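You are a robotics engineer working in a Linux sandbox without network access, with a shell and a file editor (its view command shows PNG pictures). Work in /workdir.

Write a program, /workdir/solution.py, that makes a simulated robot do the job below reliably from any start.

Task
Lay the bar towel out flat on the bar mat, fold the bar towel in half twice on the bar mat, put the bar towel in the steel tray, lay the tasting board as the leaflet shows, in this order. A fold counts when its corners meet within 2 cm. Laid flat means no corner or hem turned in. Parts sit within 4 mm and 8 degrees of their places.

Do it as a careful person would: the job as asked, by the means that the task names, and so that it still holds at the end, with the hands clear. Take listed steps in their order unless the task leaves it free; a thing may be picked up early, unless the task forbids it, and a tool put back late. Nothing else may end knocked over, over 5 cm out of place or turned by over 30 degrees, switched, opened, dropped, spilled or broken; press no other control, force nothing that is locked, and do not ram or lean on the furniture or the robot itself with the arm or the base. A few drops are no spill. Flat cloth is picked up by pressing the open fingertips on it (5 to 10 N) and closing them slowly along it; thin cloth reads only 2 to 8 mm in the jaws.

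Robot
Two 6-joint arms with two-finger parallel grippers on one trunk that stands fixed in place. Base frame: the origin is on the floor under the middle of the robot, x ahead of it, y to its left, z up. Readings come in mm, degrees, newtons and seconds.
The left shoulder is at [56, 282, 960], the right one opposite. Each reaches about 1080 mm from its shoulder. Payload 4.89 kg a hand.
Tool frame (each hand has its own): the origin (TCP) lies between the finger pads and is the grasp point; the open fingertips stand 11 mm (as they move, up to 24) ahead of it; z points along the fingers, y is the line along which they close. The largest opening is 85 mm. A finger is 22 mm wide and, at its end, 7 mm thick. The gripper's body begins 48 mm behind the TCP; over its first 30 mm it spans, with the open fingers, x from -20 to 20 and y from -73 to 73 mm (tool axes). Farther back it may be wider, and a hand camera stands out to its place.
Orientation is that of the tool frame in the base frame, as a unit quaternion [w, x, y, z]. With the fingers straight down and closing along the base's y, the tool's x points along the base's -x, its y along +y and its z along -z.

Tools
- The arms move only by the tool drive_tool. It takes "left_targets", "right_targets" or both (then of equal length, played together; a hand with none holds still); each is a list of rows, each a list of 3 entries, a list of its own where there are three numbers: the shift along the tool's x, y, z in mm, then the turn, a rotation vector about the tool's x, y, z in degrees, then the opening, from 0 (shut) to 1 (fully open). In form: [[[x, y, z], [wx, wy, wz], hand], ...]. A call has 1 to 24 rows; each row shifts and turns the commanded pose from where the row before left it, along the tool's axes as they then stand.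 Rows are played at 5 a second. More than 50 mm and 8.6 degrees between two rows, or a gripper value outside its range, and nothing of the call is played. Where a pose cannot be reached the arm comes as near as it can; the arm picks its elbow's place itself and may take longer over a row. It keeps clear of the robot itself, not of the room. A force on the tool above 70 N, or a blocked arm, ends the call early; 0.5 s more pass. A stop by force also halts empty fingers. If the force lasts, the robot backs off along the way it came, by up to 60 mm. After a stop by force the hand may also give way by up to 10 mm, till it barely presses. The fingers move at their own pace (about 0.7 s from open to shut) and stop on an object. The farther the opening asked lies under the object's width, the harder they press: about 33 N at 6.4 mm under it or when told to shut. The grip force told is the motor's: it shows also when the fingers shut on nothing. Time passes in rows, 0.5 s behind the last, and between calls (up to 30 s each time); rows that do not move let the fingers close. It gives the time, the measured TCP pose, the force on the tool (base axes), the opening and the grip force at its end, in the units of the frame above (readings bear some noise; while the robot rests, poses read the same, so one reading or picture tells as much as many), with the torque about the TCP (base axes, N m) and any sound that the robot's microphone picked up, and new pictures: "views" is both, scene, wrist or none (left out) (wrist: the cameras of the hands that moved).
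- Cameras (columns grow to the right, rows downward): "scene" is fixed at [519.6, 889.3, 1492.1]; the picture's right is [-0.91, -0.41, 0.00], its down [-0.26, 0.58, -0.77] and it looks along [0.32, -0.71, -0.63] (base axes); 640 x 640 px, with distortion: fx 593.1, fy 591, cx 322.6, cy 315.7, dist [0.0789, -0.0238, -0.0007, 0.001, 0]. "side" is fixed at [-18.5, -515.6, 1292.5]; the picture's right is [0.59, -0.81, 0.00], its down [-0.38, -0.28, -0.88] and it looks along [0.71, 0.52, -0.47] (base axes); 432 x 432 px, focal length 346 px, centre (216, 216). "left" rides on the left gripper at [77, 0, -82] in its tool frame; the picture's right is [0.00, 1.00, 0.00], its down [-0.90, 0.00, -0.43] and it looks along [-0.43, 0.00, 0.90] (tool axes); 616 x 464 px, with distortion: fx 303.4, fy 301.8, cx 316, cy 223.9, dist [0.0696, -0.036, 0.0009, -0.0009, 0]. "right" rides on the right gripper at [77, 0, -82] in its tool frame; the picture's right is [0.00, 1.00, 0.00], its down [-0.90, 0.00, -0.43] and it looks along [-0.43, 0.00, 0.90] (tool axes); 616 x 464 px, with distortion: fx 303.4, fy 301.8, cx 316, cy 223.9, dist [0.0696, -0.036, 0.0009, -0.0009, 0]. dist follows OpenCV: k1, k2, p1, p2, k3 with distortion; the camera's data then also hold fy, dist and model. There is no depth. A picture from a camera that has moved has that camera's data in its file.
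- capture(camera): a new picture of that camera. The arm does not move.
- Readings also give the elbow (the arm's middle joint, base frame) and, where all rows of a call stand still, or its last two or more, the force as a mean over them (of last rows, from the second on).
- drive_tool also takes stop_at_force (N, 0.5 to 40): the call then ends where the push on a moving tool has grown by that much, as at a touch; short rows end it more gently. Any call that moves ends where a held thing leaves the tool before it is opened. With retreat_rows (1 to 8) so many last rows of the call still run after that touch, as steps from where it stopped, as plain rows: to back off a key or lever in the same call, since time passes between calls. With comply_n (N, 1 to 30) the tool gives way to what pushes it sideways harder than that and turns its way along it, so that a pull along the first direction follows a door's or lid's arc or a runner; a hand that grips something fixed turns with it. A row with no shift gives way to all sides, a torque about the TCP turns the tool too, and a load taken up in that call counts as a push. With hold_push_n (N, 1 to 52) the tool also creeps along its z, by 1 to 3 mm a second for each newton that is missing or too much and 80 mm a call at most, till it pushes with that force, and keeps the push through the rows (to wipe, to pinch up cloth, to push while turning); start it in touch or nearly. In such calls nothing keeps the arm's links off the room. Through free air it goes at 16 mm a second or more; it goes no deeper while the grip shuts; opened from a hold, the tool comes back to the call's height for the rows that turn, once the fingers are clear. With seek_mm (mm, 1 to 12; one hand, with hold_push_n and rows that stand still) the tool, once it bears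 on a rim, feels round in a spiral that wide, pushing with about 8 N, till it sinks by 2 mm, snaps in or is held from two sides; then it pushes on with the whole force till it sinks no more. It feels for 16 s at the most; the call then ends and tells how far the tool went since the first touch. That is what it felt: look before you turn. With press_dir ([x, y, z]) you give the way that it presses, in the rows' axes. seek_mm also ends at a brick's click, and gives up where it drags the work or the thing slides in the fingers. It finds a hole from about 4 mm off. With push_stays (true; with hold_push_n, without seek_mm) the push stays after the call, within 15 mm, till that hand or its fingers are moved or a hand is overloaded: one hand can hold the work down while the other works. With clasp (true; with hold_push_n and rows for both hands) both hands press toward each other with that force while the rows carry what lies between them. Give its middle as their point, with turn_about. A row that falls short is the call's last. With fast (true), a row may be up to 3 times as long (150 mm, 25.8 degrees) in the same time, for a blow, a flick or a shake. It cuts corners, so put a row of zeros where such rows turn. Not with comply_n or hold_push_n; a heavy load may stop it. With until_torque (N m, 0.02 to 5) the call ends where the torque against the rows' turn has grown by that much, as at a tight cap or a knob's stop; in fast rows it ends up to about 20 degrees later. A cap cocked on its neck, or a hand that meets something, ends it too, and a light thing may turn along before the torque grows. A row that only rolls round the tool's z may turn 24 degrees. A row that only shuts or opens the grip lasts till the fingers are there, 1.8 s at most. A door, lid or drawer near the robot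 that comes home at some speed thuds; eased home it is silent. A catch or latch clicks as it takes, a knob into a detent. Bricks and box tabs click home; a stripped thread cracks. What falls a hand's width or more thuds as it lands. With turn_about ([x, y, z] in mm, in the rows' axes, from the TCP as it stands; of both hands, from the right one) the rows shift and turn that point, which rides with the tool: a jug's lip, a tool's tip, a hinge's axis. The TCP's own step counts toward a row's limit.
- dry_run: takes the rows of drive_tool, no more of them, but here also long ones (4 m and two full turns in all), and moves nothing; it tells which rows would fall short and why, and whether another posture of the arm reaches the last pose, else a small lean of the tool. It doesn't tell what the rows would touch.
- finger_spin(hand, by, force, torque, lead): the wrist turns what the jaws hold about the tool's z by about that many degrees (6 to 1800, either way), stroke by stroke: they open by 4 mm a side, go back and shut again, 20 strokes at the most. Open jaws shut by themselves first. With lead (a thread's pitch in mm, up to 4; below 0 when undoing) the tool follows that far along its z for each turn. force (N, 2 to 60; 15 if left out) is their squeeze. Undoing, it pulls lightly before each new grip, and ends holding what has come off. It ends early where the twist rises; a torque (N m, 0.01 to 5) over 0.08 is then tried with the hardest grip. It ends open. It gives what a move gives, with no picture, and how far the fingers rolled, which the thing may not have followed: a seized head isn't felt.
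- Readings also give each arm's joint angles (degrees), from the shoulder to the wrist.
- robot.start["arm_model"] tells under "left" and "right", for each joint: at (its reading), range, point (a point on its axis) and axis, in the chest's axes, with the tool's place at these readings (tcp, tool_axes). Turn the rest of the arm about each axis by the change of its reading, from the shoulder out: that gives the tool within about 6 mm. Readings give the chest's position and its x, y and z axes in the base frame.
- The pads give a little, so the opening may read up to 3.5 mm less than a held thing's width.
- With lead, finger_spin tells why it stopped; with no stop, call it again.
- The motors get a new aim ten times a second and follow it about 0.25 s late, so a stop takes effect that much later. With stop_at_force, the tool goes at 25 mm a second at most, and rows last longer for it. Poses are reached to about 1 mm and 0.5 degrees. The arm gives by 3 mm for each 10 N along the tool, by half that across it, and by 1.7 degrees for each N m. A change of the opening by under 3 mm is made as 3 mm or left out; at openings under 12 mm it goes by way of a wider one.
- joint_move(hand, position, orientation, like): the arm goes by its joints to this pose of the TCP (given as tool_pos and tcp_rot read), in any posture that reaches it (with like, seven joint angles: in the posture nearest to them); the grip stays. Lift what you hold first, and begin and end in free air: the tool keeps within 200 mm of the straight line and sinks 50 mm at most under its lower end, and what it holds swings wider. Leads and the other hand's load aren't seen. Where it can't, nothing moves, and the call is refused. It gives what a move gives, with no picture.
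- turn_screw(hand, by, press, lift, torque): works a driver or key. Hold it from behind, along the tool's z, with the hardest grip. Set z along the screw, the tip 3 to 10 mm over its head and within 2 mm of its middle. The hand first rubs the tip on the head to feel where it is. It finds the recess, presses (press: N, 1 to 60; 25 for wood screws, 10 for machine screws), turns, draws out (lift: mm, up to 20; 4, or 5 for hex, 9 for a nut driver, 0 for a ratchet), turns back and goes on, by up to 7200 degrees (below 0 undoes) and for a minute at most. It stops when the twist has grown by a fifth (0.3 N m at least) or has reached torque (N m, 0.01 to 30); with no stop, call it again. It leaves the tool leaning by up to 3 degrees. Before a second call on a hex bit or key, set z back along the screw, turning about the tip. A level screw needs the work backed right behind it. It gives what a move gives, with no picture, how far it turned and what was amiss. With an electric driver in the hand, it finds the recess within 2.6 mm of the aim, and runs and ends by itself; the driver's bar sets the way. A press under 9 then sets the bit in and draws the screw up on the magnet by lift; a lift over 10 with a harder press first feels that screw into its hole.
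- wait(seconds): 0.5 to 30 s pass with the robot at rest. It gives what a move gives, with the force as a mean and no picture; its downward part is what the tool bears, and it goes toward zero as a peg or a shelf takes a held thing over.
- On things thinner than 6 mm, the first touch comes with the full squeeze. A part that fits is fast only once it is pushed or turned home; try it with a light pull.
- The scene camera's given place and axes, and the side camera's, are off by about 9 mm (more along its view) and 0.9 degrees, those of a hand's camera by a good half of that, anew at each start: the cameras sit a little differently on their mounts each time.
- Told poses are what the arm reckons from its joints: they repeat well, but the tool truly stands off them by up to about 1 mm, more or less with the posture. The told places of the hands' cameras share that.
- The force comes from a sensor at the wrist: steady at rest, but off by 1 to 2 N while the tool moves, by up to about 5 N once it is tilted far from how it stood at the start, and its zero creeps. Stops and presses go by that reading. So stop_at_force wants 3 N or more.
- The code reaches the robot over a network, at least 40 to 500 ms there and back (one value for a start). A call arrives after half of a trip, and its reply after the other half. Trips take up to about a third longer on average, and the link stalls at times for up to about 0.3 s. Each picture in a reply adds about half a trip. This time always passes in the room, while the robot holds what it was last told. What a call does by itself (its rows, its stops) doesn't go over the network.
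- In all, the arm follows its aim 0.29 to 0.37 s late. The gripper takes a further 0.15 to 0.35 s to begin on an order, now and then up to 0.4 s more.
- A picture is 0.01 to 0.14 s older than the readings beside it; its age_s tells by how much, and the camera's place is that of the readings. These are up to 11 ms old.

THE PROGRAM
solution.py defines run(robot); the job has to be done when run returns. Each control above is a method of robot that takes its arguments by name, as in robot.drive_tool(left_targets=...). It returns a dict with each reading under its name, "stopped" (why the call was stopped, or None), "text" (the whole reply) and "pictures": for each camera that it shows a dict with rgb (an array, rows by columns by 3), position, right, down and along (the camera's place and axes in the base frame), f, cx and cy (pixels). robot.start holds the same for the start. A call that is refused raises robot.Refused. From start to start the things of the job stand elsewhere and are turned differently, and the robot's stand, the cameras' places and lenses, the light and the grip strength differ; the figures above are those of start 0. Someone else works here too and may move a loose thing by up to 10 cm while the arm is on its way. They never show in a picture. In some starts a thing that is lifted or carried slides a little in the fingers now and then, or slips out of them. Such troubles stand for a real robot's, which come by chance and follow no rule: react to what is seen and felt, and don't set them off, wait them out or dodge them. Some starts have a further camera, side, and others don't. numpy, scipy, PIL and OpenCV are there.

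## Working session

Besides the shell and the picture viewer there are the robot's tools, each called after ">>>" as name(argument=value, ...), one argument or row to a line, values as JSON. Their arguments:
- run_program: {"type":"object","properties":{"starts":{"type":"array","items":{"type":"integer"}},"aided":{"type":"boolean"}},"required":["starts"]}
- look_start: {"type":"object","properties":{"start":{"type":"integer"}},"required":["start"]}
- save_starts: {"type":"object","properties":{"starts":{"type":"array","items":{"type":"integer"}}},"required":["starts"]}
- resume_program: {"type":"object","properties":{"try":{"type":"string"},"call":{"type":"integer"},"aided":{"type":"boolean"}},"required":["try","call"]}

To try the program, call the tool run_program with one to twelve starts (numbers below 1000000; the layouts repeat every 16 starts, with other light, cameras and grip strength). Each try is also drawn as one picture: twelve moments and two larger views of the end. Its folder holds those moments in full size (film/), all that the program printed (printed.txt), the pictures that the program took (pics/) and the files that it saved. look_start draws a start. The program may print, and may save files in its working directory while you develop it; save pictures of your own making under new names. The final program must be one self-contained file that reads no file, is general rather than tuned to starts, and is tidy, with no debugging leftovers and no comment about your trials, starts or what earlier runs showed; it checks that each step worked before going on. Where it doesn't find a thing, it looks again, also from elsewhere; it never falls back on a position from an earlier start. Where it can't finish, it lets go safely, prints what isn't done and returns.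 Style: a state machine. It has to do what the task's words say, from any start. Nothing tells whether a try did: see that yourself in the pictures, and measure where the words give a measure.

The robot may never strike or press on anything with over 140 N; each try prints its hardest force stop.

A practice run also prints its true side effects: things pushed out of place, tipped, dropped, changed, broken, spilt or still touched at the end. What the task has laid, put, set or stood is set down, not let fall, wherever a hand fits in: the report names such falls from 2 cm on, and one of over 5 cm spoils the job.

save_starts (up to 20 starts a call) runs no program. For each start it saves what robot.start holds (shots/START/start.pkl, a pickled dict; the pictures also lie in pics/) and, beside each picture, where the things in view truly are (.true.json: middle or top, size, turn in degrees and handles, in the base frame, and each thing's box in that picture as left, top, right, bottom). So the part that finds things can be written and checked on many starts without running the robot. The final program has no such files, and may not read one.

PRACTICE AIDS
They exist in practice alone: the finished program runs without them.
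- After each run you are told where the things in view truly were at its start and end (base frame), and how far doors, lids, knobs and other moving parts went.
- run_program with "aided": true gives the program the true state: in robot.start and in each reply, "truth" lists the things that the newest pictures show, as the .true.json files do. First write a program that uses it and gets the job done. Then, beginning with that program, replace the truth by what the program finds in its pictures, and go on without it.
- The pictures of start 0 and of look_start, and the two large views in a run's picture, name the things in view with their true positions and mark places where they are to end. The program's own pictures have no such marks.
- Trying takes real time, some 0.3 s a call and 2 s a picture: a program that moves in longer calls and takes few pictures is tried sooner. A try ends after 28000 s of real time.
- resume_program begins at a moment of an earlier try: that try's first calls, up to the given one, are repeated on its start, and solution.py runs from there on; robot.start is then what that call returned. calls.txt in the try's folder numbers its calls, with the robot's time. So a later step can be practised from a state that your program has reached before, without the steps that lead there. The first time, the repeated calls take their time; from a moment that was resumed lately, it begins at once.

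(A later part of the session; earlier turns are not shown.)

```bash
cd /workdir; cat src/a_geometry.py src/b_camera.py src/c_arms.py
```

```text
"""Lay a bar towel flat, fold it twice, put it in the tray, then lay the tasting board.

Everything is found with the two hand cameras. Lengths are mm, angles degrees, forces N.
"""
import itertools
import math
from dataclasses import dataclass, replace
from functools import cached_property

import cv2
import numpy as np
from scipy.ndimage import gaussian_filter1d
from scipy.optimize import least_squares
from scipy.spatial.transform import Rotation

HANDS = ("left", "right")
SIDE = {"left": 1, "right": -1}
OTHER = {"left": "right", "right": "left"}


class Trouble(Exception):
    """A step cannot be finished."""


# ---------------------------------------------------------------- geometry

def vec(*parts):
    return np.hstack(parts).astype(float)


def length(v):
    return float(np.linalg.norm(v))


def unit(v):
    return np.asarray(v, float) / max(length(v), 1e-9)


def heading(v):
    return math.degrees(math.atan2(v[1], v[0]))


def toward(angle):
    return vec(math.cos(math.radians(angle)), math.sin(math.radians(angle)))


def left_of(v):
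    return vec(-v[1], v[0])


def wrap(angle, period=360):
    return (angle + period / 2) % period - period / 2


def turn(axis, angle):
    return Rotation.from_rotvec(unit(axis) * math.radians(angle)).as_matrix()


def hand_axes(yaw=0.0, lean=0.0, way=None):
    """Tool axes for fingers that point down, leaning toward the heading `way`.

    At yaw 0 they close along the base's y and the camera looks ahead; it also leans that way by default.
    """
    ahead = toward(yaw if way is None else way)
    return turn((ahead[1], -ahead[0], 0), lean) @ turn((0, 0, 1), yaw) @ np.diag([-1.0, 1.0, -1.0])


@dataclass
class Box:
    """A level rectangle: its middle, the heading of its first side, both sides, its height."""
    middle: np.ndarray
    angle: float
    size: np.ndarray
    z: float = 0.0

    @property
    def axes(self):
        return np.array([toward(self.angle), toward(self.angle + 90)])

    def local(self, points):
        return (np.asarray(points)[..., :2] - self.middle) @ self.axes.T

    def world(self, points):
        return self.middle + np.asarray(points, float) @ self.axes

    def corners(self):
        return self.world(np.array([[1, 1], [-1, 1], [-1, -1], [1, -1]]) * self.size / 2)

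    def outside(self, points):
        """How far the points lie outside; below zero inside."""
        return (np.abs(self.local(points)) - self.size / 2).max(-1)


def fit_box(points, tolerance=3.0):
    """The rectangle that most of an outline follows, with the share of the outline that does."""
    centre = np.median(points, axis=0)
    best = (-1, None)
    for angle in np.arange(-45, 45, 1.0):
        box = Box(centre, angle, np.zeros(2))
        local = box.local(points)
        votes, limits = 0, []
        for axis, sign in itertools.product((0, 1), (1, -1)):
            counts = np.bincount(np.maximum(sign * local[:, axis], 0).astype(int), minlength=12)
            counts = gaussian_filter1d(np.r_[0, counts[1:]].astype(float), tolerance / 2, mode="constant")
            votes += counts.max()
            limits.append(sign * (counts.argmax() + 0.5))
        if votes > best[0]:
            high, low = vec(limits[0::2]), vec(limits[1::2])
            best = (votes, vec(box.world((high + low) / 2), angle, high - low))
    fit = least_squares(lambda q: Box(q[:2], q[2], q[3:]).outside(points), best[1],
                        loss="cauchy", f_scale=tolerance / 2)
    return Box(fit.x[:2], fit.x[2], fit.x[3:]), float(np.mean(np.abs(fit.fun) < tolerance))


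# ---------------------------------------------------------------- pictures

FINGER_ROW = 0.585      # share of a hand picture's height below which the fingers may hide things


class View:
    """A hand camera's picture.

    `mount` is the shift and turn by which the camera sits off its told place; `balance` undoes its colour cast.
    """

    def __init__(self, picture, mount=None, balance=1.0):
        mount = np.zeros(6) if mount is None else mount
        told = np.array([picture["right"], picture["down"], picture["along"]], float)
        self.picture, self.balance = picture, balance
        self.position = vec(picture["position"]) + mount[:3] @ told
        self.axes = Rotation.from_rotvec(np.radians(mount[3:])).as_matrix() @ told
        self.focal = vec(picture["f"], picture.get("fy", picture["f"]))
        self.centre = vec(picture["cx"], picture["cy"])
        self.dist = vec(picture.get("dist", np.zeros(5)))

    @cached_property
    def rgb(self):
        return (np.asarray(self.picture["rgb"]) * self.balance).astype(np.float32)

    def project(self, points):
        q = (np.asarray(points, float) - self.position) @ self.axes.T
        depth = np.maximum(q[..., 2], 1e-3)
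        x, y = q[..., 0] / depth, q[..., 1] / depth
        r2 = np.minimum(x * x + y * y, 2.2)
        k1, k2, p1, p2, k3 = self.dist
        gain = 1 + r2 * (k1 + r2 * (k2 + r2 * k3))
        bent = np.stack([x * gain + 2 * p1 * x * y + p2 * (r2 + 2 * x * x),
                         y * gain + 2 * p2 * x * y + p1 * (r2 + 2 * y * y)], -1)
        return bent * self.focal + self.centre

    def rays(self, pixels):
        plain = (np.asarray(pixels, float).reshape(-1, 1, 2) - self.centre) / self.focal
        plain = cv2.undistortPoints(plain, np.eye(3), self.dist).reshape(-1, 2)
        return np.c_[plain, np.ones(len(plain))] @ self.axes

    def on_level(self, pixels, z):
        """Where the pixels' rays meet the height z."""
        rays = self.rays(pixels)
        return self.position[:2] + rays[:, :2] * ((z - self.position[2]) / rays[:, 2:])

    def sees(self, pixels, margin=3):
        """Whether the pixels lie in the picture and clear of the open fingers."""
        rows, columns = self.rgb.shape[:2]
        u, v = pixels[..., 0], pixels[..., 1]
        between = (np.abs(u - self.centre[0]) < 0.11 * columns) & (v < 0.85 * rows)
        return (u > margin) & (u < columns - margin) & (v > margin) & ((v < FINGER_ROW * rows) | between)

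    def sample(self, points, image=None):
        """The picture's values at points of the room (rows by columns by 3), and which of them it sees."""
        pixels = self.project(points).astype(np.float32)
        image = self.rgb if image is None else image
        return cv2.remap(image, pixels[..., 0], pixels[..., 1], cv2.INTER_LINEAR), self.sees(pixels)


def at_height(points, z):
    points = np.asarray(points, float)
    return np.concatenate([points, np.broadcast_to(z, points.shape[:-1])[..., None]], -1)


class Plan:
    """What a view shows of a level, drawn to scale: columns along the base's x, rows along its y."""

    def __init__(self, view, middle, reach, z, step=1.0):
        self.origin, self.step = vec(middle) - reach, step
        x, y = (np.arange(0, 2 * r, step) for r in np.broadcast_to(reach, 2))
        self.points = self.origin + np.stack(np.meshgrid(x, y), -1)
        self.rgb, self.seen = view.sample(at_height(self.points, z))

    def at(self, image, points):
        """Values of an image of this plan at points of the level."""
        cells = ((np.asarray(points) - self.origin) / self.step).astype(np.float32)
        flat = cells.reshape(-1, 1, 2) if cells.ndim < 3 else cells
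        values = cv2.remap(image.astype(np.float32), flat[..., 0], flat[..., 1], cv2.INTER_LINEAR)
        return values.reshape(cells.shape[:-1] + image.shape[2:])

    def outline(self, mask):
        """The outline of the mask's largest part, counter-clockwise, or None."""
        contours, _ = cv2.findContours(mask.astype(np.uint8), cv2.RETR_EXTERNAL, cv2.CHAIN_APPROX_NONE)
        if not contours:
            return None
        contour = max(contours, key=cv2.contourArea)
        points = self.origin + contour[:, 0] * self.step
        return points if cv2.contourArea(contour, oriented=True) > 0 else points[::-1]


def blur(image, sigma):
    return cv2.GaussianBlur(image.astype(np.float32), (0, 0), sigma)


def disc(radius):
    return cv2.getStructuringElement(cv2.MORPH_ELLIPSE, (2 * int(radius) + 1,) * 2)


def opened(mask, radius):
    return cv2.morphologyEx(mask.astype(np.uint8), cv2.MORPH_OPEN, disc(radius)) > 0


def warmth(rgb):
    """Near zero on grey things and about 0.7 on the wood, in light or shade."""
    return np.log((rgb[..., 0] + 4.0) / (rgb[..., 2] + 4.0))


def greenness(rgb):
    """Near one on the towel; near zero or below on other things."""
    red, green, blue = np.moveaxis(np.log(rgb + 2.0), -1, 0)
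    return np.minimum((green - red) / 0.5, np.minimum(green - blue, 0.8 - (green - blue)) / 0.33)


# ---------------------------------------------------------------- the mat, and the cameras' mounts

def find_mat(view, z):
    """The large, dark, plain grey rectangle that a view shows at about the height z."""
    plan = Plan(view, view.on_level([view.centre * (1, 0.65)], z)[0], 420, z, step=2.0)
    rgb = blur(plan.rgb, 1.2)
    warm, light = warmth(rgb), np.log(rgb.sum(-1) + 10)
    busy = blur(np.abs(light - blur(light, 3)), 3) > 0.035
    plain = plan.seen & (warm < 0.33) & (greenness(rgb) < 0.4) & ~busy
    depth = cv2.distanceTransform(np.pad(plain, 1).astype(np.uint8), cv2.DIST_L2, 5)[1:-1, 1:-1]
    if depth.max() * plan.step < 50:
        return None
    core = depth > 0.7 * depth.max()
    seed = plan.points[np.unravel_index(depth.argmax(), depth.shape)]
    wood = warm > np.median(warm[core]) + 0.25
    spokes = np.array([toward(a) for a in np.arange(0, 360, 0.5)])
    points = seed + spokes[:, None] * np.arange(30, 420.0)[:, None]
    hits = plan.at(wood & plan.seen, points) > 0.5
    rim = points[np.arange(len(spokes)), hits.argmax(1)][hits.any(1)]
    if len(rim) < 200:
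        return None
    mat, share = fit_box(rim, 4.0)
    mat.z = z
    return mat if share > 0.5 and mat.size.min() > 200 else None


def mat_edge_pixels(view, mat, reach):
    """Pixels at which the mat's top gives way to the wood, each with the side that it belongs to."""
    offsets = np.arange(-reach - 4, reach + 4.01, 0.25)
    pixels, sides = [], []
    for axis, sign in itertools.product((0, 1), (1, -1)):
        if sign * mat.local(view.position)[axis] > mat.size[axis] / 2 + 40:
            continue
        along = np.arange(-mat.size[1 - axis] / 2 + 15, mat.size[1 - axis] / 2 - 15, 5.0)
        local = np.zeros((len(along), len(offsets), 2))
        local[..., axis] = sign * (mat.size[axis] / 2 + offsets)
        local[..., 1 - axis] = along[:, None]
        points = at_height(mat.world(local), mat.z)
        colours, seen = view.sample(points)
        profile = gaussian_filter1d(warmth(colours), 2, axis=1)
        inner, outer = profile[:, :10].mean(1), profile[:, -10:].mean(1)
        good = seen.all(1) & (outer - inner > 0.25) & (outer - inner < 1.1) & (inner < 0.35)
        share = np.clip((profile - inner[:, None]) / np.maximum(outer - inner, 0.1)[:, None], 0, 1)
        edge = np.clip((1 - np.clip(2 * share - 0.5, 0, 1)).sum(1), 0, len(offsets) - 1)
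        found = points[:, 0] + (points[:, 1] - points[:, 0]) * (edge[:, None] - 0.5)
        pixels += list(view.project(found[good]))
        sides += [(axis, sign)] * int(good.sum())
    return np.array(pixels).reshape(-1, 2), np.array(sides, int).reshape(-1, 2)


def colour_balance(view, mat):
    """The gains that make the mat neutral grey in this camera."""
    colours, seen = view.sample(at_height(mat.world(np.mgrid[-20:21, -20:21].T / 45 * mat.size), mat.z))
    grey = np.median(colours[seen & (greenness(colours) < 0.3)], 0)
    return grey.mean() / grey


def calibrate(pictures, mat, touched):
    """Fit the mat's place and both cameras' mounts so that all (hand, picture) pairs agree on its edges.

    The mat's height is fitted too, unless it has been `touched`.
    """
    def unpack(q):
        return {"left": q[:6], "right": q[6:12]}, Box(q[12:14], q[14], q[15:17], mat.z if touched else q[17])

    def misfit(q, edges):
        mounts, box = unpack(q)
        parts = [q[:12] / np.tile([5, 5, 8, 0.5, 0.5, 0.5], 2), (q[17:] - mat.z) / 100]
        for (hand, picture), (pixels, sides) in zip(pictures, edges):
            if len(pixels):
                view = View(picture, mounts[hand])
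                points = view.on_level(pixels, box.z)
                off = sides[:, 1] * box.local(points)[np.arange(len(sides)), sides[:, 0]] - box.size[sides[:, 0]] / 2
                parts.append(off * 300 / np.linalg.norm(at_height(points, box.z) - view.position, axis=1))
        return np.concatenate(parts)

    q = vec(np.zeros(12), mat.middle, mat.angle, mat.size, mat.z)
    for reach, scale in ((30, 5.0), (12, 2.0), (4, 1.0), (3, 0.7)):
        mounts, box = unpack(q)
        edges = [mat_edge_pixels(View(picture, mounts[hand]), box, reach) for hand, picture in pictures]
        fit = least_squares(misfit, q, args=(edges,), loss="soft_l1", f_scale=scale, x_scale="jac", max_nfev=25)
        q = fit.x
    return *unpack(q), float(np.median(np.abs(fit.fun[13:]))) if len(fit.fun) > 300 else math.inf


# ---------------------------------------------------------------- arms

TIP = 24.0              # the shut fingertips stand this far ahead of the TCP
WIDEST = 85.0
WRIST = 266.0           # the wrist lies this far behind the fingertips
UPPER_ARM, FOREARM, WRIST_OFFSET, WRIST_LINK = 425.0, 392.0, 134.0, 100.0
ROWS_A_CALL = 24


@dataclass
class To:
    """A waypoint for a hand's fingertips; what is left out stays as it is."""
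    tip: np.ndarray = None
    axes: np.ndarray = None
    gap: float = None
    by: tuple = (0, 0, 0)
    rows: int = 1
    step: float = 45.0


class Arms:
    def __init__(self, robot):
        self.robot = robot
        self.reply = robot.start
        self.gap = {hand: min(robot.start[hand + "_opening"], WIDEST) for hand in HANDS}
        self.mounts = {hand: np.zeros(6) for hand in HANDS}
        self.balance = {hand: 1.0 for hand in HANDS}
        chest, chest_axes = vec(robot.start["chest position"]), np.array(robot.start["chest axes"])
        self.shoulder = {}
        for hand in HANDS:
            joints = chest + np.array(robot.start["arm_model"][hand]["point"]) @ chest_axes
            self.shoulder[hand] = vec(joints[0, :2], joints[1, 2])

    def axes(self, hand):
        w, x, y, z = self.reply[hand + "_tcp_rot"]
        return Rotation.from_quat([x, y, z, w]).as_matrix()

    def tip(self, hand):
        return vec(self.reply[hand + "_tool_pos"]) + TIP * self.axes(hand)[:, 2]

    def opening(self, hand):
        return self.reply[hand + "_opening"]

    def force(self, hand):
        return vec(self.reply[hand + "_ft_force"])

    def holds(self, hand):
        return self.gap[hand] < self.opening(hand) - 0.6

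    def roll(self, hand, tip, axes):
        """About how far the wrist is turned from the middle of its range."""
        return wrap(heading(-axes[:, 0]) - heading(tip - self.shoulder[hand]))

    def links(self, hand, tip, axes):
        """Balls (middles, radii) that cover the arm and its hand in this pose, or None if it is out of reach."""
        shoulder, up = self.shoulder[hand], vec(0, 0, 1)
        wrist = vec(tip) - WRIST * axes[:, 2]
        span = (wrist - shoulder)[:2]
        if length(span) < 2 * WRIST_OFFSET:
            return None
        ahead = vec(toward(heading(span) + SIDE[hand] * math.degrees(math.asin(WRIST_OFFSET / length(span)))), 0)
        inward = SIDE[hand] * np.cross(ahead, up)
        knuckle = wrist + WRIST_LINK * unit(np.cross(axes[:, 2], inward)) * SIDE[hand]
        end = knuckle - WRIST_OFFSET * inward
        distance = length(end - shoulder)
        if distance > UPPER_ARM + FOREARM - 8:
            return None
        along = (distance ** 2 + UPPER_ARM ** 2 - FOREARM ** 2) / (2 * distance)
        line = (end - shoulder) / distance
        elbow = shoulder + along * line + math.sqrt(UPPER_ARM ** 2 - along ** 2) * unit(up - line * line[2])
        palm = vec(tip) - 85 * axes[:, 2]
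        parts = [(shoulder + WRIST_OFFSET * inward, elbow + WRIST_OFFSET * inward, 65), (elbow, end, 50),
                 (end, knuckle, 55), (knuckle, wrist, 55), (wrist - 25 * axes[:, 2], palm - 40 * axes[:, 2], 52),
                 (palm - 45 * axes[:, 1], palm + 45 * axes[:, 1], 28), (palm, vec(tip), 22),
                 (palm - 30 * axes[:, 2], palm - 30 * axes[:, 2] + 80 * axes[:, 0], 32)]
        return (np.vstack([np.linspace(a, b, 8) for a, b, _ in parts]), np.repeat([r for _, _, r in parts], 8))

    def reaches(self, hand, tip, axes):
        return self.links(hand, tip, axes) is not None

    def clearance(self, poses):
        """The room left between the two arms at {hand: (tip, axes)}; far below zero if one is out of reach."""
        left, right = (self.links(hand, *poses.get(hand, (self.tip(hand), self.axes(hand)))) for hand in HANDS)
        if left is None or right is None:
            return -1000.0
        return float((np.linalg.norm(left[0][:, None] - right[0], axis=2) - left[1][:, None] - right[1]).min())

    def leaning(self, hand, tip, yaw=0.0, least=0.0):
        """Axes at this yaw that lean just enough to reach the tip, with both fingertips level; or None."""
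        outward = toward(yaw) @ (vec(tip) - self.shoulder[hand])[:2]
        for lean in np.arange(least, 36, 3.0):
            axes = hand_axes(yaw, math.copysign(lean, outward))
            if self.reaches(hand, tip, axes):
                return axes
        return None

    def rows_for(self, paths):
        """The rows that take each hand through its waypoints, all hands in step, and where they end."""
        state = {hand: (self.tip(hand), self.axes(hand), self.gap[hand]) for hand in paths}
        rows = {hand: [] for hand in paths}
        for waypoints in itertools.zip_longest(*paths.values(), fillvalue=To()):
            count, legs = 1, {}
            for hand, goal in zip(paths, waypoints):
                tip, axes, gap = state[hand]
                state[hand] = ((tip if goal.tip is None else vec(goal.tip)) + goal.by,
                               axes if goal.axes is None else goal.axes, gap if goal.gap is None else goal.gap)
                shift = state[hand][0] - tip - TIP * (state[hand][1] - axes)[:, 2]
                spin = Rotation.from_matrix(axes.T @ state[hand][1]).as_rotvec(degrees=True)
                roll = self.roll(hand, *state[hand][:2]) - self.roll(hand, tip, axes)
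                if abs(roll) > 120 and length(spin) > 120 and roll * (axes @ spin)[2] < 0:
                    spin *= 1 - 360 / length(spin)
                legs[hand] = (axes, gap, shift, spin)
                count = max(count, goal.rows, math.ceil(length(shift) / goal.step), math.ceil(length(spin) / 8.4))
            for (hand, (axes, gap, shift, spin)), i in itertools.product(legs.items(), range(count)):
                now = axes @ Rotation.from_rotvec(spin * i / count, degrees=True).as_matrix()
                opening = (gap + (state[hand][2] - gap) * (i + 1) / count) / WIDEST
                rows[hand].append([(shift @ now / count).tolist(), (spin / count).tolist(),
                                   float(np.clip(opening, 0, 1))])
        return rows, state

    def move(self, paths, look=False, **options):
        """Play {hand: waypoints}. True unless the move was stopped or fell short."""
        rows, ends = self.rows_for({hand: [way] if isinstance(way, To) else way for hand, way in paths.items()})
        total = len(next(iter(rows.values())))
        for first in range(0, total, ROWS_A_CALL):
            part = {hand + "_targets": rows[hand][first:first + ROWS_A_CALL] for hand in rows}
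            views = "wrist" if look and first + ROWS_A_CALL >= total else "none"
            self.reply = self.robot.drive_tool(views=views, **part, **options)
            for hand in rows:
                self.gap[hand] = part[hand + "_targets"][-1][2] * WIDEST
            if self.reply["stopped"]:
                return False
        return "hold_push_n" in options or all(length(self.tip(hand) - ends[hand][0]) < 10 for hand in rows)

    def picture(self, hand):
        shown = self.reply.get("pictures") or {}
        return shown[hand] if hand in shown else self.robot.capture(camera=hand)["pictures"][hand]

    def view(self, hand):
        return View(self.picture(hand), self.mounts[hand], self.balance[hand])

    def look(self, poses):
        """Take empty hands to {hand: (tip, axes)}, open them and give their views."""
        for _ in range(3):
            if self.move({hand: [To(tip, axes, WIDEST), To()] for hand, (tip, axes) in poses.items()}, look=True):
                break
        return [self.view(hand) for hand in poses]
```

```bash
cd /workdir; cat src/d_towel_sight.py src/e_survey.py src/f_towel_work.py
```

```text
# ---------------------------------------------------------------- seeing the towel

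TOWEL_SIZE = vec(337, 256)


@dataclass
class Corner:
    """A point of the towel's outline at which it turns outward."""
    point: np.ndarray       # where the two sides meet
    tip: np.ndarray         # the nearest point of the cloth
    sides: tuple            # the directions of the two sides, away from it
    index: int              # its place on the outline
    clean: float            # from 0 to 1: how much it looks like a bare, square corner of one layer


class Towel:
    """The towel seen from above: the green that all views agree on."""

    def __init__(self, views, middle, reach, z):
        plans = [Plan(view, middle, reach, z) for view in views]
        self.plan = plans[0]
        greens = [plan.rgb[..., 1] - (plan.rgb[..., 0] + plan.rgb[..., 2]) / 2 for plan in plans]
        agreed, seen = np.ones(self.plan.seen.shape, bool), np.zeros(self.plan.seen.shape, bool)
        for plan, green in zip(plans, greens):
            surely = opened(greenness(blur(plan.rgb, 1.5)) > 0.55, 4)
            level = blur(green * surely, 5) / np.maximum(blur(surely, 5), 1e-3)
            near = cv2.dilate(surely.astype(np.uint8), disc(8)) > 0
            agreed &= (near & (blur(green, 0.7) > 0.45 * level) & (greenness(blur(plan.rgb, 0.7)) > 0.1)) | surely | ~plan.seen
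            seen |= plan.seen
        outline = self.plan.outline(opened(agreed & seen, 1))
        self.found = outline is not None and cv2.contourArea(outline.astype(np.float32)) > 3000
        if not self.found:
            return
        self.mask = cv2.fillPoly(np.zeros(seen.shape, np.uint8), [(outline - self.plan.origin).round().astype(int)], 1)
        self.area = float(self.mask.sum())
        self.middle = self.plan.points[self.mask > 0].mean(0)
        self.whole = not (cv2.dilate(np.pad(self.mask, 1), disc(2)) > 0)[~np.pad(seen, 1)].any()
        self.depth = cv2.distanceTransform(self.mask, cv2.DIST_L2, 5)
        slopes = [np.hypot(*np.gradient(blur(np.log(plan.rgb[..., 1] + 8), 2))) * plan.seen for plan in plans]
        self.creases = np.max(slopes, 0) * (self.depth > 6)
        self.outline = self.resampled(outline)
        self.corners = self.find_corners()

    @staticmethod
    def resampled(outline):
        """The outline, smoothed, with a point every millimetre."""
        ring = gaussian_filter1d(outline, 1.2, axis=0, mode="wrap")
        ring = np.vstack([ring, ring[:1]])
        run = vec(0, np.cumsum(np.linalg.norm(np.diff(ring, axis=0), axis=1)))
        return np.column_stack([np.interp(np.arange(run[-1]), run, ring[:, axis]) for axis in (0, 1)])

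    def find_corners(self):
        ring = self.outline
        before, after = ring - np.roll(ring, 24, 0), np.roll(ring, -24, 0) - ring
        bend = wrap(np.degrees(np.arctan2(after[:, 1], after[:, 0]) - np.arctan2(before[:, 1], before[:, 0])))
        bend = gaussian_filter1d(bend, 2, mode="wrap")
        peaks = (bend > 38) & (bend >= np.max([np.roll(bend, k) for k in range(-22, 23)], 0))
        return [self.corner_at(i) for i in np.flatnonzero(peaks)]

    def corner_at(self, index):
        lines, crooked = [], 0.0
        for way in (1, -1):
            side = self.outline.take(index + way * np.arange(16, 60), 0, mode="wrap")
            direction = np.linalg.svd(side - side.mean(0))[2][0]
            direction *= np.sign(direction @ (side[-1] - side[0]))
            lines.append((side.mean(0), direction))
            crooked = max(crooked, float(np.std((side - side.mean(0)) @ left_of(direction))))
        (a, u), (b, v) = lines
        angle = (heading(v) - heading(u)) % 360
        tip = point = self.outline[index]
        if 45 < angle < 135:
            meeting = a + u * np.linalg.solve(np.column_stack([u, -v]), b - a)[0]
            if length(meeting - tip) < 25:
                point = meeting
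                tip = self.outline[np.linalg.norm(self.outline - point, axis=1).argmin()]
        near = (np.linalg.norm(self.plan.points - tip, axis=2) < 55) & (self.depth > 6)
        creased = np.percentile(self.creases[near], 95) if near.any() else 1.0
        flaws = vec((angle - 90) / 18, crooked / 1.5, length(point - tip) / 9, creased / 0.022)
        return Corner(point, tip, (u, v), index, float(np.exp(-flaws @ flaws / 2)))

    def edge_end(self, corner, way):
        """Where the straight edge ends that leaves a corner counter-clockwise (way 1) or clockwise (-1)."""
        run = self.outline.take(corner.index + way * np.arange(10, TOWEL_SIZE[0] + 30, dtype=int), 0, mode="wrap")
        run = run - corner.point
        count = 30
        while count < len(run) and np.abs(run[10:count] @ left_of(unit(run[count]))).max() < 4 + count / 40:
            count += 1
        end = corner.point + run[count - 1]
        other = min(self.corners, key=lambda other: length(other.tip - end))
        if other is not corner and length(other.tip - end) < 30:
            return other.point, other.clean
        return corner.point + run[max(count - 30, 0)], 0.0

    def inside(self, points):
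        """How far within the outline the points lie."""
        return self.plan.at(self.depth, points)


# ---------------------------------------------------------------- the survey

def over_mat(mat, ahead, left, up):
    return vec(mat.world((ahead, left)), mat.z + up)


def survey(arms):
    """Find the mat, feel its height and set both hand cameras right by its edges."""
    height = arms.shoulder["left"][2]
    mat = None
    for ahead, aside, lean in ((700, 140, 0), (620, 140, 15), (650, 330, 5)):
        views = arms.look({hand: (vec(ahead, SIDE[hand] * aside, height + 140), hand_axes(0, lean)) for hand in HANDS})
        mat = mat_from_pair(views)
        if mat:
            break
    else:
        raise Trouble("the bar mat was not found")

    pictures = [(hand, view.picture) for hand, view in zip(HANDS, views)]
    for ahead, aside, up, yaw, lean in ((-110, 150, 230, 0, 20), (-20, 150, 240, 70, 0), (-20, 150, 220, -70, 0)):
        views = arms.look({hand: (over_mat(mat, ahead, SIDE[hand] * aside, up), hand_axes(mat.angle + yaw, lean))
                           for hand in HANDS})
        pictures += [(hand, view.picture) for hand, view in zip(HANDS, views)]
    arms.mounts, mat, misfit = calibrate(pictures, mat, touched=False)
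    if misfit > 1.0:
        raise Trouble("the pictures of the bar mat do not agree")
    arms.balance = {hand: colour_balance(View(picture, arms.mounts[hand]), mat) for hand, picture in pictures[:2]}

    spots = {hand: over_mat(mat, -90, SIDE[hand] * 110, 0) for hand in HANDS}
    arms.move({hand: [To(spots[hand] + (0, 0, 110), hand_axes(mat.angle), 0), To(spots[hand] + (0, 0, 14))]
               for hand in HANDS})
    for _ in range(4):
        arms.move({hand: To(rows=8) for hand in HANDS}, hold_push_n=5)
        if all(arms.force(hand)[2] > 3.5 for hand in HANDS):
            mat.z = min(arms.tip(hand)[2] for hand in HANDS)
            arms.mounts, mat, _ = calibrate(pictures, mat, touched=True)
            break
    arms.move({hand: To(by=(0, 0, 120)) for hand in HANDS})
    return mat


def mat_from_pair(views):
    """The mat, with its height from the shift between two views; or None."""
    z = views[0].position[2] - 450
    mats = [find_mat(view, z) for view in views]
    if not all(mats):
        return None
    base = (views[0].position - views[1].position)[:2]
    scale = 1 / (1 - (mats[0].middle - mats[1].middle) @ base / (base @ base))
    middle = np.mean([view.position[:2] + (mat.middle - view.position[:2]) * scale
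                      for view, mat in zip(views, mats)], 0)
    if np.abs(mats[0].size / mats[1].size - 1).max() > 0.12 or not 0.6 < scale < 1.5:
        return None
    return Box(middle, (mats[0].angle + mats[1].angle) / 2, (mats[0].size + mats[1].size) / 2 * scale,
               views[0].position[2] - 450 * scale)


# ---------------------------------------------------------------- cloth in two hands

PAR = dict(brush=16, over=0, phi=55, D=40)
ROOM = 12.0             # the least room between the two arms


@dataclass
class Stance:
    """Both hands side by side with their cameras outward, closing along the heading `angle`.

    `up` is the fingertips' height over the mat. The hands lean apart by `splay` and point ahead by `tilt`.
    """
    middle: np.ndarray
    angle: float
    span: float
    up: float = 0.0
    splay: tuple = (4.0, 4.0)
    tilt: float = 0.0

    def but(self, ahead=0.0, **changes):
        changed = replace(self, **changes)
        return replace(changed, middle=changed.middle + ahead * toward(changed.angle))

    def blend(self, other, share):
        return Stance(*(np.add(np.multiply(a, 1 - share), np.multiply(b, share))
                        for a, b in zip(vars(self).values(), vars(other).values())))


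class Hands:
    """Both hands at work on cloth."""

    def __init__(self, arms, mat):
        self.arms, self.mat = arms, mat

    def poses(self, stance):
        line = toward(stance.angle + 90)
        return {hand: (vec(stance.middle + SIDE[hand] * line * stance.span / 2, self.mat.z + stance.up),
                       turn(vec(-line, 0), stance.tilt) @ hand_axes(stance.angle - SIDE[hand] * 90, lean))
                for hand, lean in zip(HANDS, stance.splay)}

    def fits(self, stance):
        poses = self.poses(stance)
        rolls = [stance.angle - SIDE[hand] * 90 - heading(poses[hand][0] - self.arms.shoulder[hand]) for hand in HANDS]
        return max(map(abs, rolls)) < 166 and self.arms.clearance(poses) > ROOM

    def eased(self, stance, rise=0):
        """The stance with the least further lean at which it fits, or None.

        With a `rise` it keeps its tilt and also fits that much higher.
        """
        changes = itertools.product((0, 6, 12, 18, 24, -10, -16, -22, -30), repeat=2)
        changes = itertools.product(changes, (0,) if rise else (0, 10, 20, 30, 40, 50, -10, -20))
        for splay, tilt in sorted(changes, key=lambda change: length(vec(change[0], 0.8 * change[1]))):
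            tried = stance.but(splay=tuple(np.add(stance.splay, splay)), tilt=stance.tilt + tilt)
            if self.fits(tried) and (not rise or self.fits(tried.but(up=tried.up + rise))):
                return tried
        return None

    def at(self, stance, **pace):
        return {hand: To(tip, axes, **pace) for hand, (tip, axes) in self.poses(stance).items()}

    def near(self, stance, **pace):
        return self.at(self.eased(stance) or stance, **pace)

    def both(self, *stations, **options):
        """Move both hands through stations, each one waypoint for both or one for each."""
        return self.arms.move({hand: [station if isinstance(station, To) else station[hand] for station in stations]
                               for hand in HANDS}, **options)

    def carry(self, *stations):
        """True if the hands arrive and both still hold cloth."""
        return self.both(*stations) and all(self.arms.holds(hand) for hand in HANDS)

    def rise(self, hands=HANDS):
        for _ in range(2):
            if self.arms.move({hand: [To(by=(0, 0, 20), rows=2), To(by=(0, 0, 80))] for hand in hands}):
                return

    def clamp(self, hands=HANDS):
        """Ease off the mat and shut the grips by stages, so that they follow the cloth as it gives. True if all hold."""
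        arms = self.arms
        arms.move({hand: [To(by=(0, 0, 2)), To(gap=7), To(gap=3.5), To(gap=0), To(rows=2)] for hand in hands})
        for _ in range(3):
            weak = [hand for hand in hands if arms.reply[hand + "_grip_force"] < 18 or arms.opening(hand) > 7]
            note('grip', *[arms.reply[hand + "_grip_force"] for hand in hands])
            if not weak:
                break
            arms.move({hand: [To(by=(0, 0, 2), gap=3.5), To(rows=2), To(gap=0), To(rows=2)] for hand in weak})
        return all(arms.holds(hand) for hand in hands)

    def pinch(self, stance, gap):
        """Press the open fingertips on the cloth and pinch up a pleat in each hand. True if both have one."""
        if not self.both(self.at(stance.but(up=80), gap=gap), To(), self.at(stance.but(up=6), step=25)):
            return False
        self.both(To(rows=3), To(gap=14, rows=5), hold_push_n=6)
        return self.clamp()

    def let_go(self, hands=HANDS):
        arms = self.arms
        arms.move({hand: [To(gap=22, by=(0, 0, 2), rows=2), To(rows=3), To(by=-35 * arms.axes(hand)[:, 2], rows=4),
                          To(by=(0, 0, 70))] for hand in hands})

    def put_down(self):
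        """After a slip: lower whatever the hands still hold to the mat, and let go."""
        arms, mat = self.arms, self.mat
        holding = [hand for hand in HANDS if arms.holds(hand)]
        if len(holding) == 2:
            span = min(length(arms.tip("left") - arms.tip("right")), 300)
            self.both(self.near(Stance(mat.world((-50, 0)), mat.angle, span, 10), step=30))
        elif holding:
            hand, other = holding[0], OTHER[holding[0]]
            arms.move({other: [To(by=(0, 0, 60)), To(over_mat(mat, -160, SIDE[other] * 330, 330), hand_axes(mat.angle))]})
            up = max(arms.tip(hand)[2] - mat.z, 120)
            arms.move({hand: [To(over_mat(mat, -30, -SIDE[hand] * 40, up), hand_axes(mat.angle)),
                              To(over_mat(mat, -30, SIDE[hand] * 130, 10), step=30)]})
        self.let_go(holding or HANDS)

    def see(self):
        """The towel on and around the mat, from both hands held high."""
        views = self.arms.look({hand: (over_mat(self.mat, -80, SIDE[hand] * 140, 370), hand_axes(self.mat.angle))
                                for hand in HANDS})
        return Towel(views, self.mat.middle, (300, 520), self.mat.z + 1)

    def see_closely(self, hand, middle):
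        """The towel around a place, from two sides with one hand."""
        views = []
        for aside in (60, -60):
            tip = vec(middle + (-130, aside), self.mat.z + 230)
            views += self.arms.look({hand: (tip, self.arms.leaning(hand, tip, least=12))})
        return Towel(views, middle, 260, self.mat.z)
```

```bash
cd /workdir; cat src/g_flatten.py src/h_fold.py src/z_dev.py dev/harness.py dev/last.sh dev/mont.py dev/pick.py dev/build.py
```

```text
# ---------------------------------------------------------------- laying the towel flat

PINCH_GAP = 43.0        # the fingers' opening as they come down on cloth
PINCH_DEPTH = 30.0      # a pinch lies this far within the edge that it lifts
PINCH_INSET = 13.0      # and this far within the side
DRAW = 70.0


def lies_flat(towel):
    """Whether the outline is the towel's full rectangle, with every corner there and no fold within."""
    box, share = fit_box(towel.outline)
    gaps = [np.linalg.norm(towel.outline - corner, axis=1).min() for corner in box.corners()]
    note('flat?', round(share, 2), np.round(gaps), box.size, round(float(box.outside(towel.outline).min()), 1),
         round(float(np.percentile(towel.creases[towel.depth > 6], 99.8)), 3))
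    return (share > 0.8 and max(gaps) < 6 and box.outside(towel.outline).min() > -7
            and (np.abs(np.sort(box.size) - np.sort(TOWEL_SIZE)) < 8).all())


def fullness(span):
    """Near one if a span is that of one of the towel's sides."""
    return math.exp(-(np.abs(TOWEL_SIZE - span).min() / 14) ** 2)


def edges_to_lift(towel):
    """Pairs of points by which to lift the towel, the most promising first."""
    ring = towel.outline[::5]
    a, b = np.unravel_index(np.linalg.norm(ring[:, None] - ring, axis=2).argmax(), (len(ring),) * 2)
    edges = [(0.38, ring[a], ring[b])]
    for corner, way in itertools.product(towel.corners, (1, -1)):
        end, clean = towel.edge_end(corner, way)
        span = length(end - corner.point)
        if span > 140 and clean <= corner.clean:
            whole = fullness(span) * (0.25 + clean ** 0.5)
            edges.append((corner.clean ** 0.5 * (0.4 + span / TOWEL_SIZE[0] + whole), corner.point, end))
    return sorted(edges, key=lambda edge: -edge[0])


def pinch_place(towel, nominal, along, inward):
    """The place nearest to the nominal one at which both open fingertips bear on the cloth."""
    shifts = np.array(sorted(itertools.product(range(0, 90, 2), range(-60, 62, 2)), key=length))
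    places = nominal + shifts @ np.array([along, inward])
    fingers = [towel.inside(places + a * along + b * inward * (PINCH_GAP / 2 + 2)) for a in (-4, 8) for b in (-1, 1)]
    return places[(np.min(fingers, 0) > 2).argmax()]


class Flattening(Hands):
    def stance_on(self, a, b, rise):
        """The least leaning stance with a hand at each of two points, or None."""
        nearest = wrap(heading(b - a) + 90, 180)
        stances = [self.eased(Stance((a + b) / 2, angle, length(b - a)), rise)
                   for angle in (nearest, wrap(nearest + 180)) if abs(angle) < 110]
        return min(filter(None, stances), key=lambda stance: length(stance.splay), default=None)

    def fetch(self, towel, tries):
        """Lift the towel near a corner with one hand and draw it out across the mat."""
        arms, mat = self.arms, self.mat
        hand = "left" if mat.local(towel.middle)[1] > 0 else "right"
        side = SIDE[hand]
        arms.move({OTHER[hand]: To(over_mat(mat, -200, -side * 330, 330), hand_axes(mat.angle))})
        towel = self.see_closely(hand, towel.middle)
        if not towel.found:
            return
        tips = [corner.tip for corner in sorted(towel.corners, key=lambda corner: -corner.clean)] + [towel.middle]
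        tip = tips[tries % len(tips)]
        yaw = heading(tip - arms.shoulder[hand][:2])
        along = toward(yaw) * math.copysign(1, toward(yaw) @ (towel.middle - tip))
        place = pinch_place(towel, tip + along * PINCH_INSET, along, left_of(along))
        axes = arms.leaning(hand, vec(place, mat.z + 90), yaw)
        if axes is None or not arms.move({hand: [To(vec(place, mat.z + 90), axes, PINCH_GAP), To()]}):
            return
        arms.move({hand: To(vec(place, mat.z + 8), step=25)})
        arms.move({hand: [To(rows=6), To(gap=14, rows=5)]}, hold_push_n=7)
        if not self.clamp([hand]):
            note('MISS fetch')
            return self.let_go([hand])
        high = over_mat(mat, -40, -side * 130, 410)
        if not arms.move({hand: [To(by=(0, 0, 150), step=30),
                                 To(over_mat(mat, 0, side * 170, 350), hand_axes(mat.angle, 15)),
                                 To(high, hand_axes(mat.angle, 30, mat.angle - side * 40)), To(rows=3),
                                 To(over_mat(mat, -20, side * 50, 150), hand_axes(mat.angle), step=28),
                                 To(over_mat(mat, -20, side * 165, 8), step=28)]}):
            note('LOST fetch')
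            return self.put_down()
        self.let_go([hand])

    def spread(self, towel, a, b):
        """Lift the towel by the edge between two points, stretch it and draw it over the mat.

        Gives the way that it was drawn (1 is away from the robot), 0 if it slipped, None if the edge is out of reach.
        """
        arms, mat = self.arms, self.mat
        along = unit(b - a)
        inward = left_of(along) * math.copysign(1, left_of(along) @ (towel.middle - a))
        a, b = (pinch_place(towel, end + sign * along * PINCH_INSET + inward * PINCH_DEPTH, sign * along, inward)
                for end, sign in ((a, 1), (b, -1)))
        stance = length(b - a) > 105 and self.stance_on(a, b, 110)
        if not stance:
            return None
        way = -1 if toward(stance.angle) @ inward > 0 else 1
        note('pair', a, b, way)
        if not self.pinch(stance, PINCH_GAP):
            note('MISS')
            self.let_go()
            return 0
        lifted = stance.but(up=110, span=stance.span - 4)
        hanging = Stance(mat.world((-way * 50 - 20, -15)), mat.angle, lifted.span, 310)
        if not self.carry(self.at(lifted, step=30), *(self.near(lifted.blend(hanging, k / 3)) for k in (1, 2, 3))):
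            note('LOST lift')
            self.put_down()
            return 0
        self.both({hand: To(by=vec(mat.axes[1] * SIDE[hand] * (390 - lifted.span) / 2, 0), step=2.5) for hand in HANDS},
                  stop_at_force=3)
        span = length(arms.tip("left") - arms.tip("right")) - 6
        note('taut', stance.span, span + 6)
        depth = TOWEL_SIZE[0] if span < 265 else TOWEL_SIZE[1]
        ahead = way * min(depth / 2 + 25, mat.size[0] / 2 - 5) - max(0, 290 - depth)
        end = Stance(mat.world((ahead - way * PINCH_DEPTH, -20 if span < 320 else -10)), mat.angle, span)
        hang = depth - 2 * PINCH_DEPTH
        if not self.carry(self.near(end.but(-way * (hang + 60), up=hang + 45)), To(rows=3),
                          self.near(end.but(-way * (hang + 20), up=hang - 15), step=20),
                          self.near(end.but(-way * (hang / 2 + 30), up=hang / 2), step=25),
                          self.near(end.but(-way * 45, up=40), step=25),
                          self.near(end.but(way * 8, up=22), step=20), To(), self.near(end.but(up=6), rows=2)):
            note('LOST lay')
            self.put_down()
            return 0
        self.both(To(gap=30, by=vec(way * mat.axes[0] * 12, 0), rows=3), To(rows=3))
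        self.rise()
        return way

    def smooth(self, towel, way):
        """If the towel is open but for its hem, press two bare corners and draw them the given way. True if done."""
        mat = self.mat
        a, b = (max(towel.corners, key=lambda corner: mat.local(corner.tip) @ (way, side)) for side in (0.8, -0.8))
        span = length(a.point - b.point)
        room = mat.size[0] / 2 - 8 - max(way * mat.local(corner.point)[0] for corner in (a, b))
        if min(a.clean, b.clean) < 0.25 or fullness(span) < 0.4 or towel.area < 0.75 * TOWEL_SIZE.prod() or room < 30:
            return False
        start = Stance((a.point + b.point) / 2, wrap(heading(a.point - b.point) - 90), span - 24).but(-way * 4)
        far = self.eased(start.but(max(way, 0) * min(room, DRAW), up=60))
        if not far:
            return False
        start = start.but(splay=far.splay, tilt=far.tilt)
        self.stroke(start, start.but(way * min(room, DRAW), span=start.span + 10), force=6)
        return True

    def stroke(self, start, end, force):
        """Press the shut fingertips on the cloth and draw them from one stance to another."""
        shifts = {hand: self.poses(end)[hand][0] - tip for hand, (tip, _) in self.poses(start).items()}
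        if self.both(self.at(start.but(up=60), gap=0), To(), self.at(start.but(up=start.up + 5), step=25)):
            self.both(To(rows=3), {hand: To(by=shifts[hand], step=8) for hand in HANDS}, To(), hold_push_n=force)
        self.rise()

    def flatten(self):
        """Work the towel until it lies flat on the mat; gives its rectangle."""
        way, best, stalls, fetches = 0, 0.0, 0, 0
        for _ in range(40):
            towel = self.see()
            snapshot(towel)
            if not towel.found:
                raise Trouble("the bar towel was not found")
            on_mat = self.mat.outside(towel.outline)
            if on_mat.max() < 0 and lies_flat(towel):
                return fit_box(towel.outline)[0]
            if way and len(towel.corners) > 1 and self.smooth(towel, -way):
                way = 0
                continue
            stalls = 0 if towel.area > best + 4000 else stalls + 1
            best, way = max(best, towel.area), None
            if self.mat.outside(towel.middle) < -40 and stalls < 6:
                edges = edges_to_lift(towel)
                note('edges', *[round(e[0], 2) for e in edges[:4]], 'stalls', stalls)
                skip = sum(edge[0] > 0.6 * edges[0][0] for edge in edges[1:1 + (0, 0, 1, 0, 2, 1)[stalls]])
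                for _, a, b in edges[skip:] + edges[:skip]:
                    way = self.spread(towel, a, b)
                    if way is not None:
                        break
            if way is None:
                self.fetch(towel, fetches // 2)
                best, stalls, fetches = 0.0, 0, fetches + 1
        raise Trouble("the bar towel would not lie flat")


# ---------------------------------------------------------------- folding the towel

def facing(box, angle):
    """The same box, with the side that is nearest to a heading as its first."""
    quarters = round(wrap(angle - box.angle) / 90)
    return Box(box.middle, wrap(box.angle + 90 * quarters), box.size[::-1] if quarters % 2 else box.size, box.z)


class Folding(Flattening):
    def fold_first(self, box):
        """Lift the towel along its middle line, so that both halves hang, and lay it down doubled."""
        mat = self.mat
        box = facing(box, box.angle if box.size[0] > box.size[1] else box.angle + 90)
        across = toward(box.angle + 90) * (box.size[1] / 2 - 14)
        stance = self.stance_on(box.middle - across, box.middle + across, 170)
        if not stance or not self.pinch(stance, 46):
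            self.let_go()
            return False
        side = 1 if stance.angle < 0 else -1
        hang = box.size[0] / 2 - 18
        end = Stance(mat.world((-mat.size[0] / 2 + 22 + box.size[1] / 2, side * 80)), mat.angle - side * 90,
                     stance.span, tilt=30)
        lifted, start = stance.but(up=hang + 20), end.but(hang + 85, up=hang + 20, tilt=0)
        laid = self.carry(self.at(lifted, step=20), *(self.near(lifted.blend(start, k / 3), step=30) for k in (1, 2, 3)),
                          To(rows=3), self.near(end.but(hang + 70, up=hang - 5, tilt=5), step=12),
                          self.near(end.but(hang + 15, up=hang - 22, tilt=15), step=15),
                          self.near(end.but(hang / 2, up=hang / 2), step=15), self.near(end.but(up=14), step=15))
        self.let_go() if laid else self.put_down()
        return laid

    def scoop(self, box, way, tilts):
        """Take all layers at the far (way 1) or the near end (-1); gives the stance, or None.

        The inner fingertips pin the cloth while the outer ones sweep along the mat and push its edge up into a pleat.
        """
        pinned = Stance(box.world((way * (box.size[0] / 2 - 2 - PAR['D']), 0)), box.angle, box.size[1] - 40, splay=(4, 4))
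        gap = PAR['D'] + 10
        start = self.eased(pinned.but(way * gap / 2, tilt=-way * tilts[0]), 60)
        if not start or not self.both(self.at(start.but(up=60), gap=gap), To(), self.at(start.but(up=7), step=25)):
            return None
        end = start.but(-way * (gap - 14) / 2, tilt=-way * tilts[1])
        self.both(To(rows=4), {hand: To(axes=axes, gap=14, by=vec(end.middle - start.middle, 0), rows=6)
                               for hand, (_, axes) in self.poses(end).items()}, hold_push_n=5)
        return end.but(-way * 6) if self.clamp() else None

    def fold_second(self, box):
        """Take both layers at the far end, lay them on the near end and brush their hem down."""
        held = self.scoop(box, 1, (2.5, 5))
        if not held:
            self.let_go()
            return False
        reach = box.size[0] / 2 - 2 - PAR['D']
        middle = held.but(middle=box.middle, span=held.span - 2)
        arc = [middle.but(reach * math.cos(a) - PAR['over'] * a / math.pi, up=12 + 0.85 * reach * math.sin(a), tilt=PAR['phi'] * a / math.pi)
               for a in np.radians(np.arange(22.5, 181, 22.5))]
        laid = self.carry(*(self.near(stance, step=15) for stance in arc), To())
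        self.let_go()
        if laid:
            snapshot(None)
            self.brush(middle.but(-box.size[0] / 2, tilt=0, span=box.size[1] - 30), PAR['brush'])
        return laid

    def brush(self, edge, up):
        """Sweep the shut fingertips over the near hem, just above the cloth."""
        self.both(self.near(edge.but(55, up=60), gap=0), To(), self.near(edge.but(55, up=up), step=20),
                  self.near(edge.but(-15, up=up), step=12), To(by=(0, 0, 70)))

    def stow(self, box, tray):
        """Take the folded towel by its open end and lay it in the tray."""
        held = self.scoop(box, -1, (4, 7))
        if not held:
            self.let_go()
            return False
        hang = box.size[0] - PAR['D']
        end = Stance(tray.world((-box.size[0] / 2 + PAR['D'], 0)), tray.angle, held.span - 2, tray.z - self.mat.z, (15, 4))
        lifted, start = held.but(30, up=hang + 60, tilt=0), end.but(hang + 12, up=end.up + hang + 50)
        laid = self.carry(self.near(held.but(5, up=30), step=12), self.near(lifted, step=20),
                          *(self.near(lifted.blend(start, k / 3), step=30) for k in (1, 2, 3)), To(rows=3),
                          self.near(start.but(up=end.up + hang + 5), step=15),
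                          self.near(end.but(hang / 2, up=end.up + hang / 2 + 5), step=15),
                          self.near(end.but(-10, up=end.up + 22), step=15), self.near(end.but(up=end.up + 6), rows=3))
        self.both(To(gap=34, by=vec(-tray.axes[0] * 14, 0), rows=3), To(rows=3))
        self.rise()
        return laid


def note(*a): pass
def snapshot(t): pass
import sys,os,time,pickle,random,traceback
import numpy as np, cv2
import main
from main import *
from data import show,px,label
from PIL import Image
np.set_printoptions(precision=0,suppress=True,linewidth=200)
LOG=open('log.txt','a'); CALLS=open('spy.txt','a'); T0=time.time()
START=int(os.getcwd().split('start')[-1].split('_')[0])
def log(*a): print(*a,file=LOG,flush=True)
class Spy:
    "logs replies and keeps the newest truth"
    def __init__(s,robot): s._r=robot; s.start=robot.start; s.Refused=robot.Refused; s.truth={}; s.t=0; s.n=0; s.last=robot.start; s._take(robot.start)
    def _take(s,r):
        if isinstance(r.get('truth'),list):
            for t in r['truth']: s.truth[t['name']]=t
        if 'left_tool_pos' in r: s.last=r
        s.t=r.get('time',s.t)
    def __getattr__(s,k):
        f=getattr(s._r,k)
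        def call(**kw):
            r=f(**kw); s.n+=1; s._take(r)
            ex=[l for l in r['text'].split('\n') if l and not l.startswith(('stops so far','hardest press','time','left_','right_','chest','left joints','right joints')) and 'as was asked' not in l]
            if k!='capture': print(s.n,f"{s.t:.1f}",k,*[f"{h[0]} {np.array(r[h+'_tool_pos'])} o{r[h+'_opening']:.1f} g{r[h+'_grip_force']:.0f} f{np.array(r[h+'_ft_force'])}" for h in HANDS],r['stopped'] or '',file=CALLS,flush=True)
            if ex and k!='capture': log(f'   !! {s.n}',' | '.join(ex)[:260])
            return r
        return call
    def towel(s):
        t=s.truth.get('bar towel')
        return '' if not t else ' '.join('(%d %d %d)'%tuple(c) for c in t['own_corners'])+f" open {t['lies_open']} top {t['top_z']:.0f}"
    def note(s,*a):
        r=s.last
        log(f'{s.t:.0f}s #{s.n}',*[round(x,1) if isinstance(x,float) else x for x in a],f"o {r['left_opening']:.1f} {r['right_opening']:.1f}")
def draw(t,title='',truth=None,gain=1.3,crop=None):
    im=show(t.plan,gain=gain)
    if t.found:
        for c in t.corners:
            cv2.circle(im,px(t.plan,c.point),3,(255,0,255),1); q=px(t.plan,c.tip); label(im,f'{c.clean:.2f}',(q[0]-15,q[1]-6),(255,255,255),0.5)
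    if truth:
        for c in truth['own_corners']: cv2.circle(im,px(t.plan,c),2,(255,0,0),-1)
    if crop is not None:
        q=px(t.plan,crop); im=np.ascontiguousarray(im[max(q[1]-200,0):q[1]+200,max(q[0]-240,0):q[0]+240])
    return label(im,title,(3,15),s=0.55)
N=[0]
def snap(spy,t,title,crop=(795,-10)):
    Image.fromarray(draw(t,f'{START} {N[0]} {title}',spy.truth.get('bar towel'),crop=crop)).save(f'top{N[0]:02d}.png'); 
    log(f'== {N[0]} {title} t{spy.t:.0f} #{spy.n} real{time.time()-T0:.0f}',spy.towel()); N[0]+=1
def begin(robot):
    spy=Spy(robot); main.note=spy.note
    return spy
def resumed(robot,cal):
    if 'arm_model' not in robot.start: robot.start['arm_model']=pickle.load(open('/workdir/shots/0/start.pkl','rb'))['arm_model']
    spy=begin(robot); arms=Arms(spy)
    mat,arms.mounts,arms.balance=pickle.load(open(cal,'rb'))
    return spy,arms,mat
def facing(box,angle):
    "the same box, its first side the one nearest to this heading"
    k=round(wrap(angle-box.angle)/90)
    return Box(box.middle,wrap(box.angle+90*k),box.size[::-1] if k%2 else box.size,box.z)

def variant():
    "pops the first line of the queue"
    L=open('/workdir/dev/queue.txt').read().strip().split('\n')
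    open('/workdir/dev/queue.txt','w').write('\n'.join(L[1:] or L[:1])+'\n')
    log('VARIANT',L[0]); return eval('dict('+L[0]+')')
def spread(spy):
    c=np.array(spy.truth['bar towel']['own_corners'])[:,:2]
    return round(max(length(a-b) for a in c for b in c))
#!/bin/bash
# usage: last.sh N  -> logs of the last N runs
for d in $(ls -d /workdir/runs/* | tail -${1:-1}); do echo "# $(basename $d)"; cut -c1-200 $d/log.txt; done
import sys,os
from PIL import Image,ImageDraw
def mont(files,out,cols=3,scale=1.0,crop=None):
    ims=[]
    for f in files:
        im=Image.open(f).convert('RGB')
        if crop: im=im.crop(crop)
        if scale!=1: im=im.resize((int(im.width*scale),int(im.height*scale)),Image.LANCZOS)
        ImageDraw.Draw(im).text((3,3),'/'.join(f.split('/')[-3::2]),fill=(255,255,0)); ims.append(im)
    w=max(i.width for i in ims); h=max(i.height for i in ims); rows=-(-len(ims)//cols)
    M=Image.new('RGB',(w*min(cols,len(ims)),h*rows))
    for k,i in enumerate(ims): M.paste(i,((k%cols)*w,(k//cols)*h))
    M.save(out)
if __name__=='__main__':
    a=sys.argv[1:]; o={}
    while a[0].startswith('-'):
        k=a.pop(0); v=a.pop(0)
        if k=='-c': o['cols']=int(v)
        if k=='-s': o['scale']=float(v)
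        if k=='-r': o['crop']=tuple(map(int,v.split(',')))
        if k=='-o': o['out']=v
    o.setdefault('out','/workdir/view/m.png'); mont(a,**o)
import sys,glob
sys.path.insert(0,'/workdir/dev')
from mont import mont
# usage: pick.py run starts(comma|all) cam:index[,cam:index] [scale] [cols] [crop]
run,starts,specs=sys.argv[1:4]
ds=sorted(glob.glob(f'/workdir/runs/{run}_*'),key=lambda d:int(d.split('start')[-1].split('_')[0])) if starts=='all' else [glob.glob(f'/workdir/runs/{run}_*start{s}')[0] for s in starts.split(',')]
fs=[]
for d in ds:
    for sp in specs.split(','):
        c,i=sp.split(':'); L=sorted(glob.glob(f'{d}/pics/*_{c}.png'))
        try: fs.append(L[int(i)])
        except IndexError: fs.append(L[0])
a=sys.argv[4:]
mont(fs,'/workdir/view/m.png',scale=float(a[0]) if a else 0.6,cols=int(a[1]) if len(a)>1 else len(specs.split(',')),crop=tuple(map(int,a[2].split(','))) if len(a)>2 else None)
import glob
open('/workdir/dev/main.py','w').write(''.join(open(f).read() for f in sorted(glob.glob('/workdir/src/[a-z]_*.py'))).rstrip()+'\n')
```

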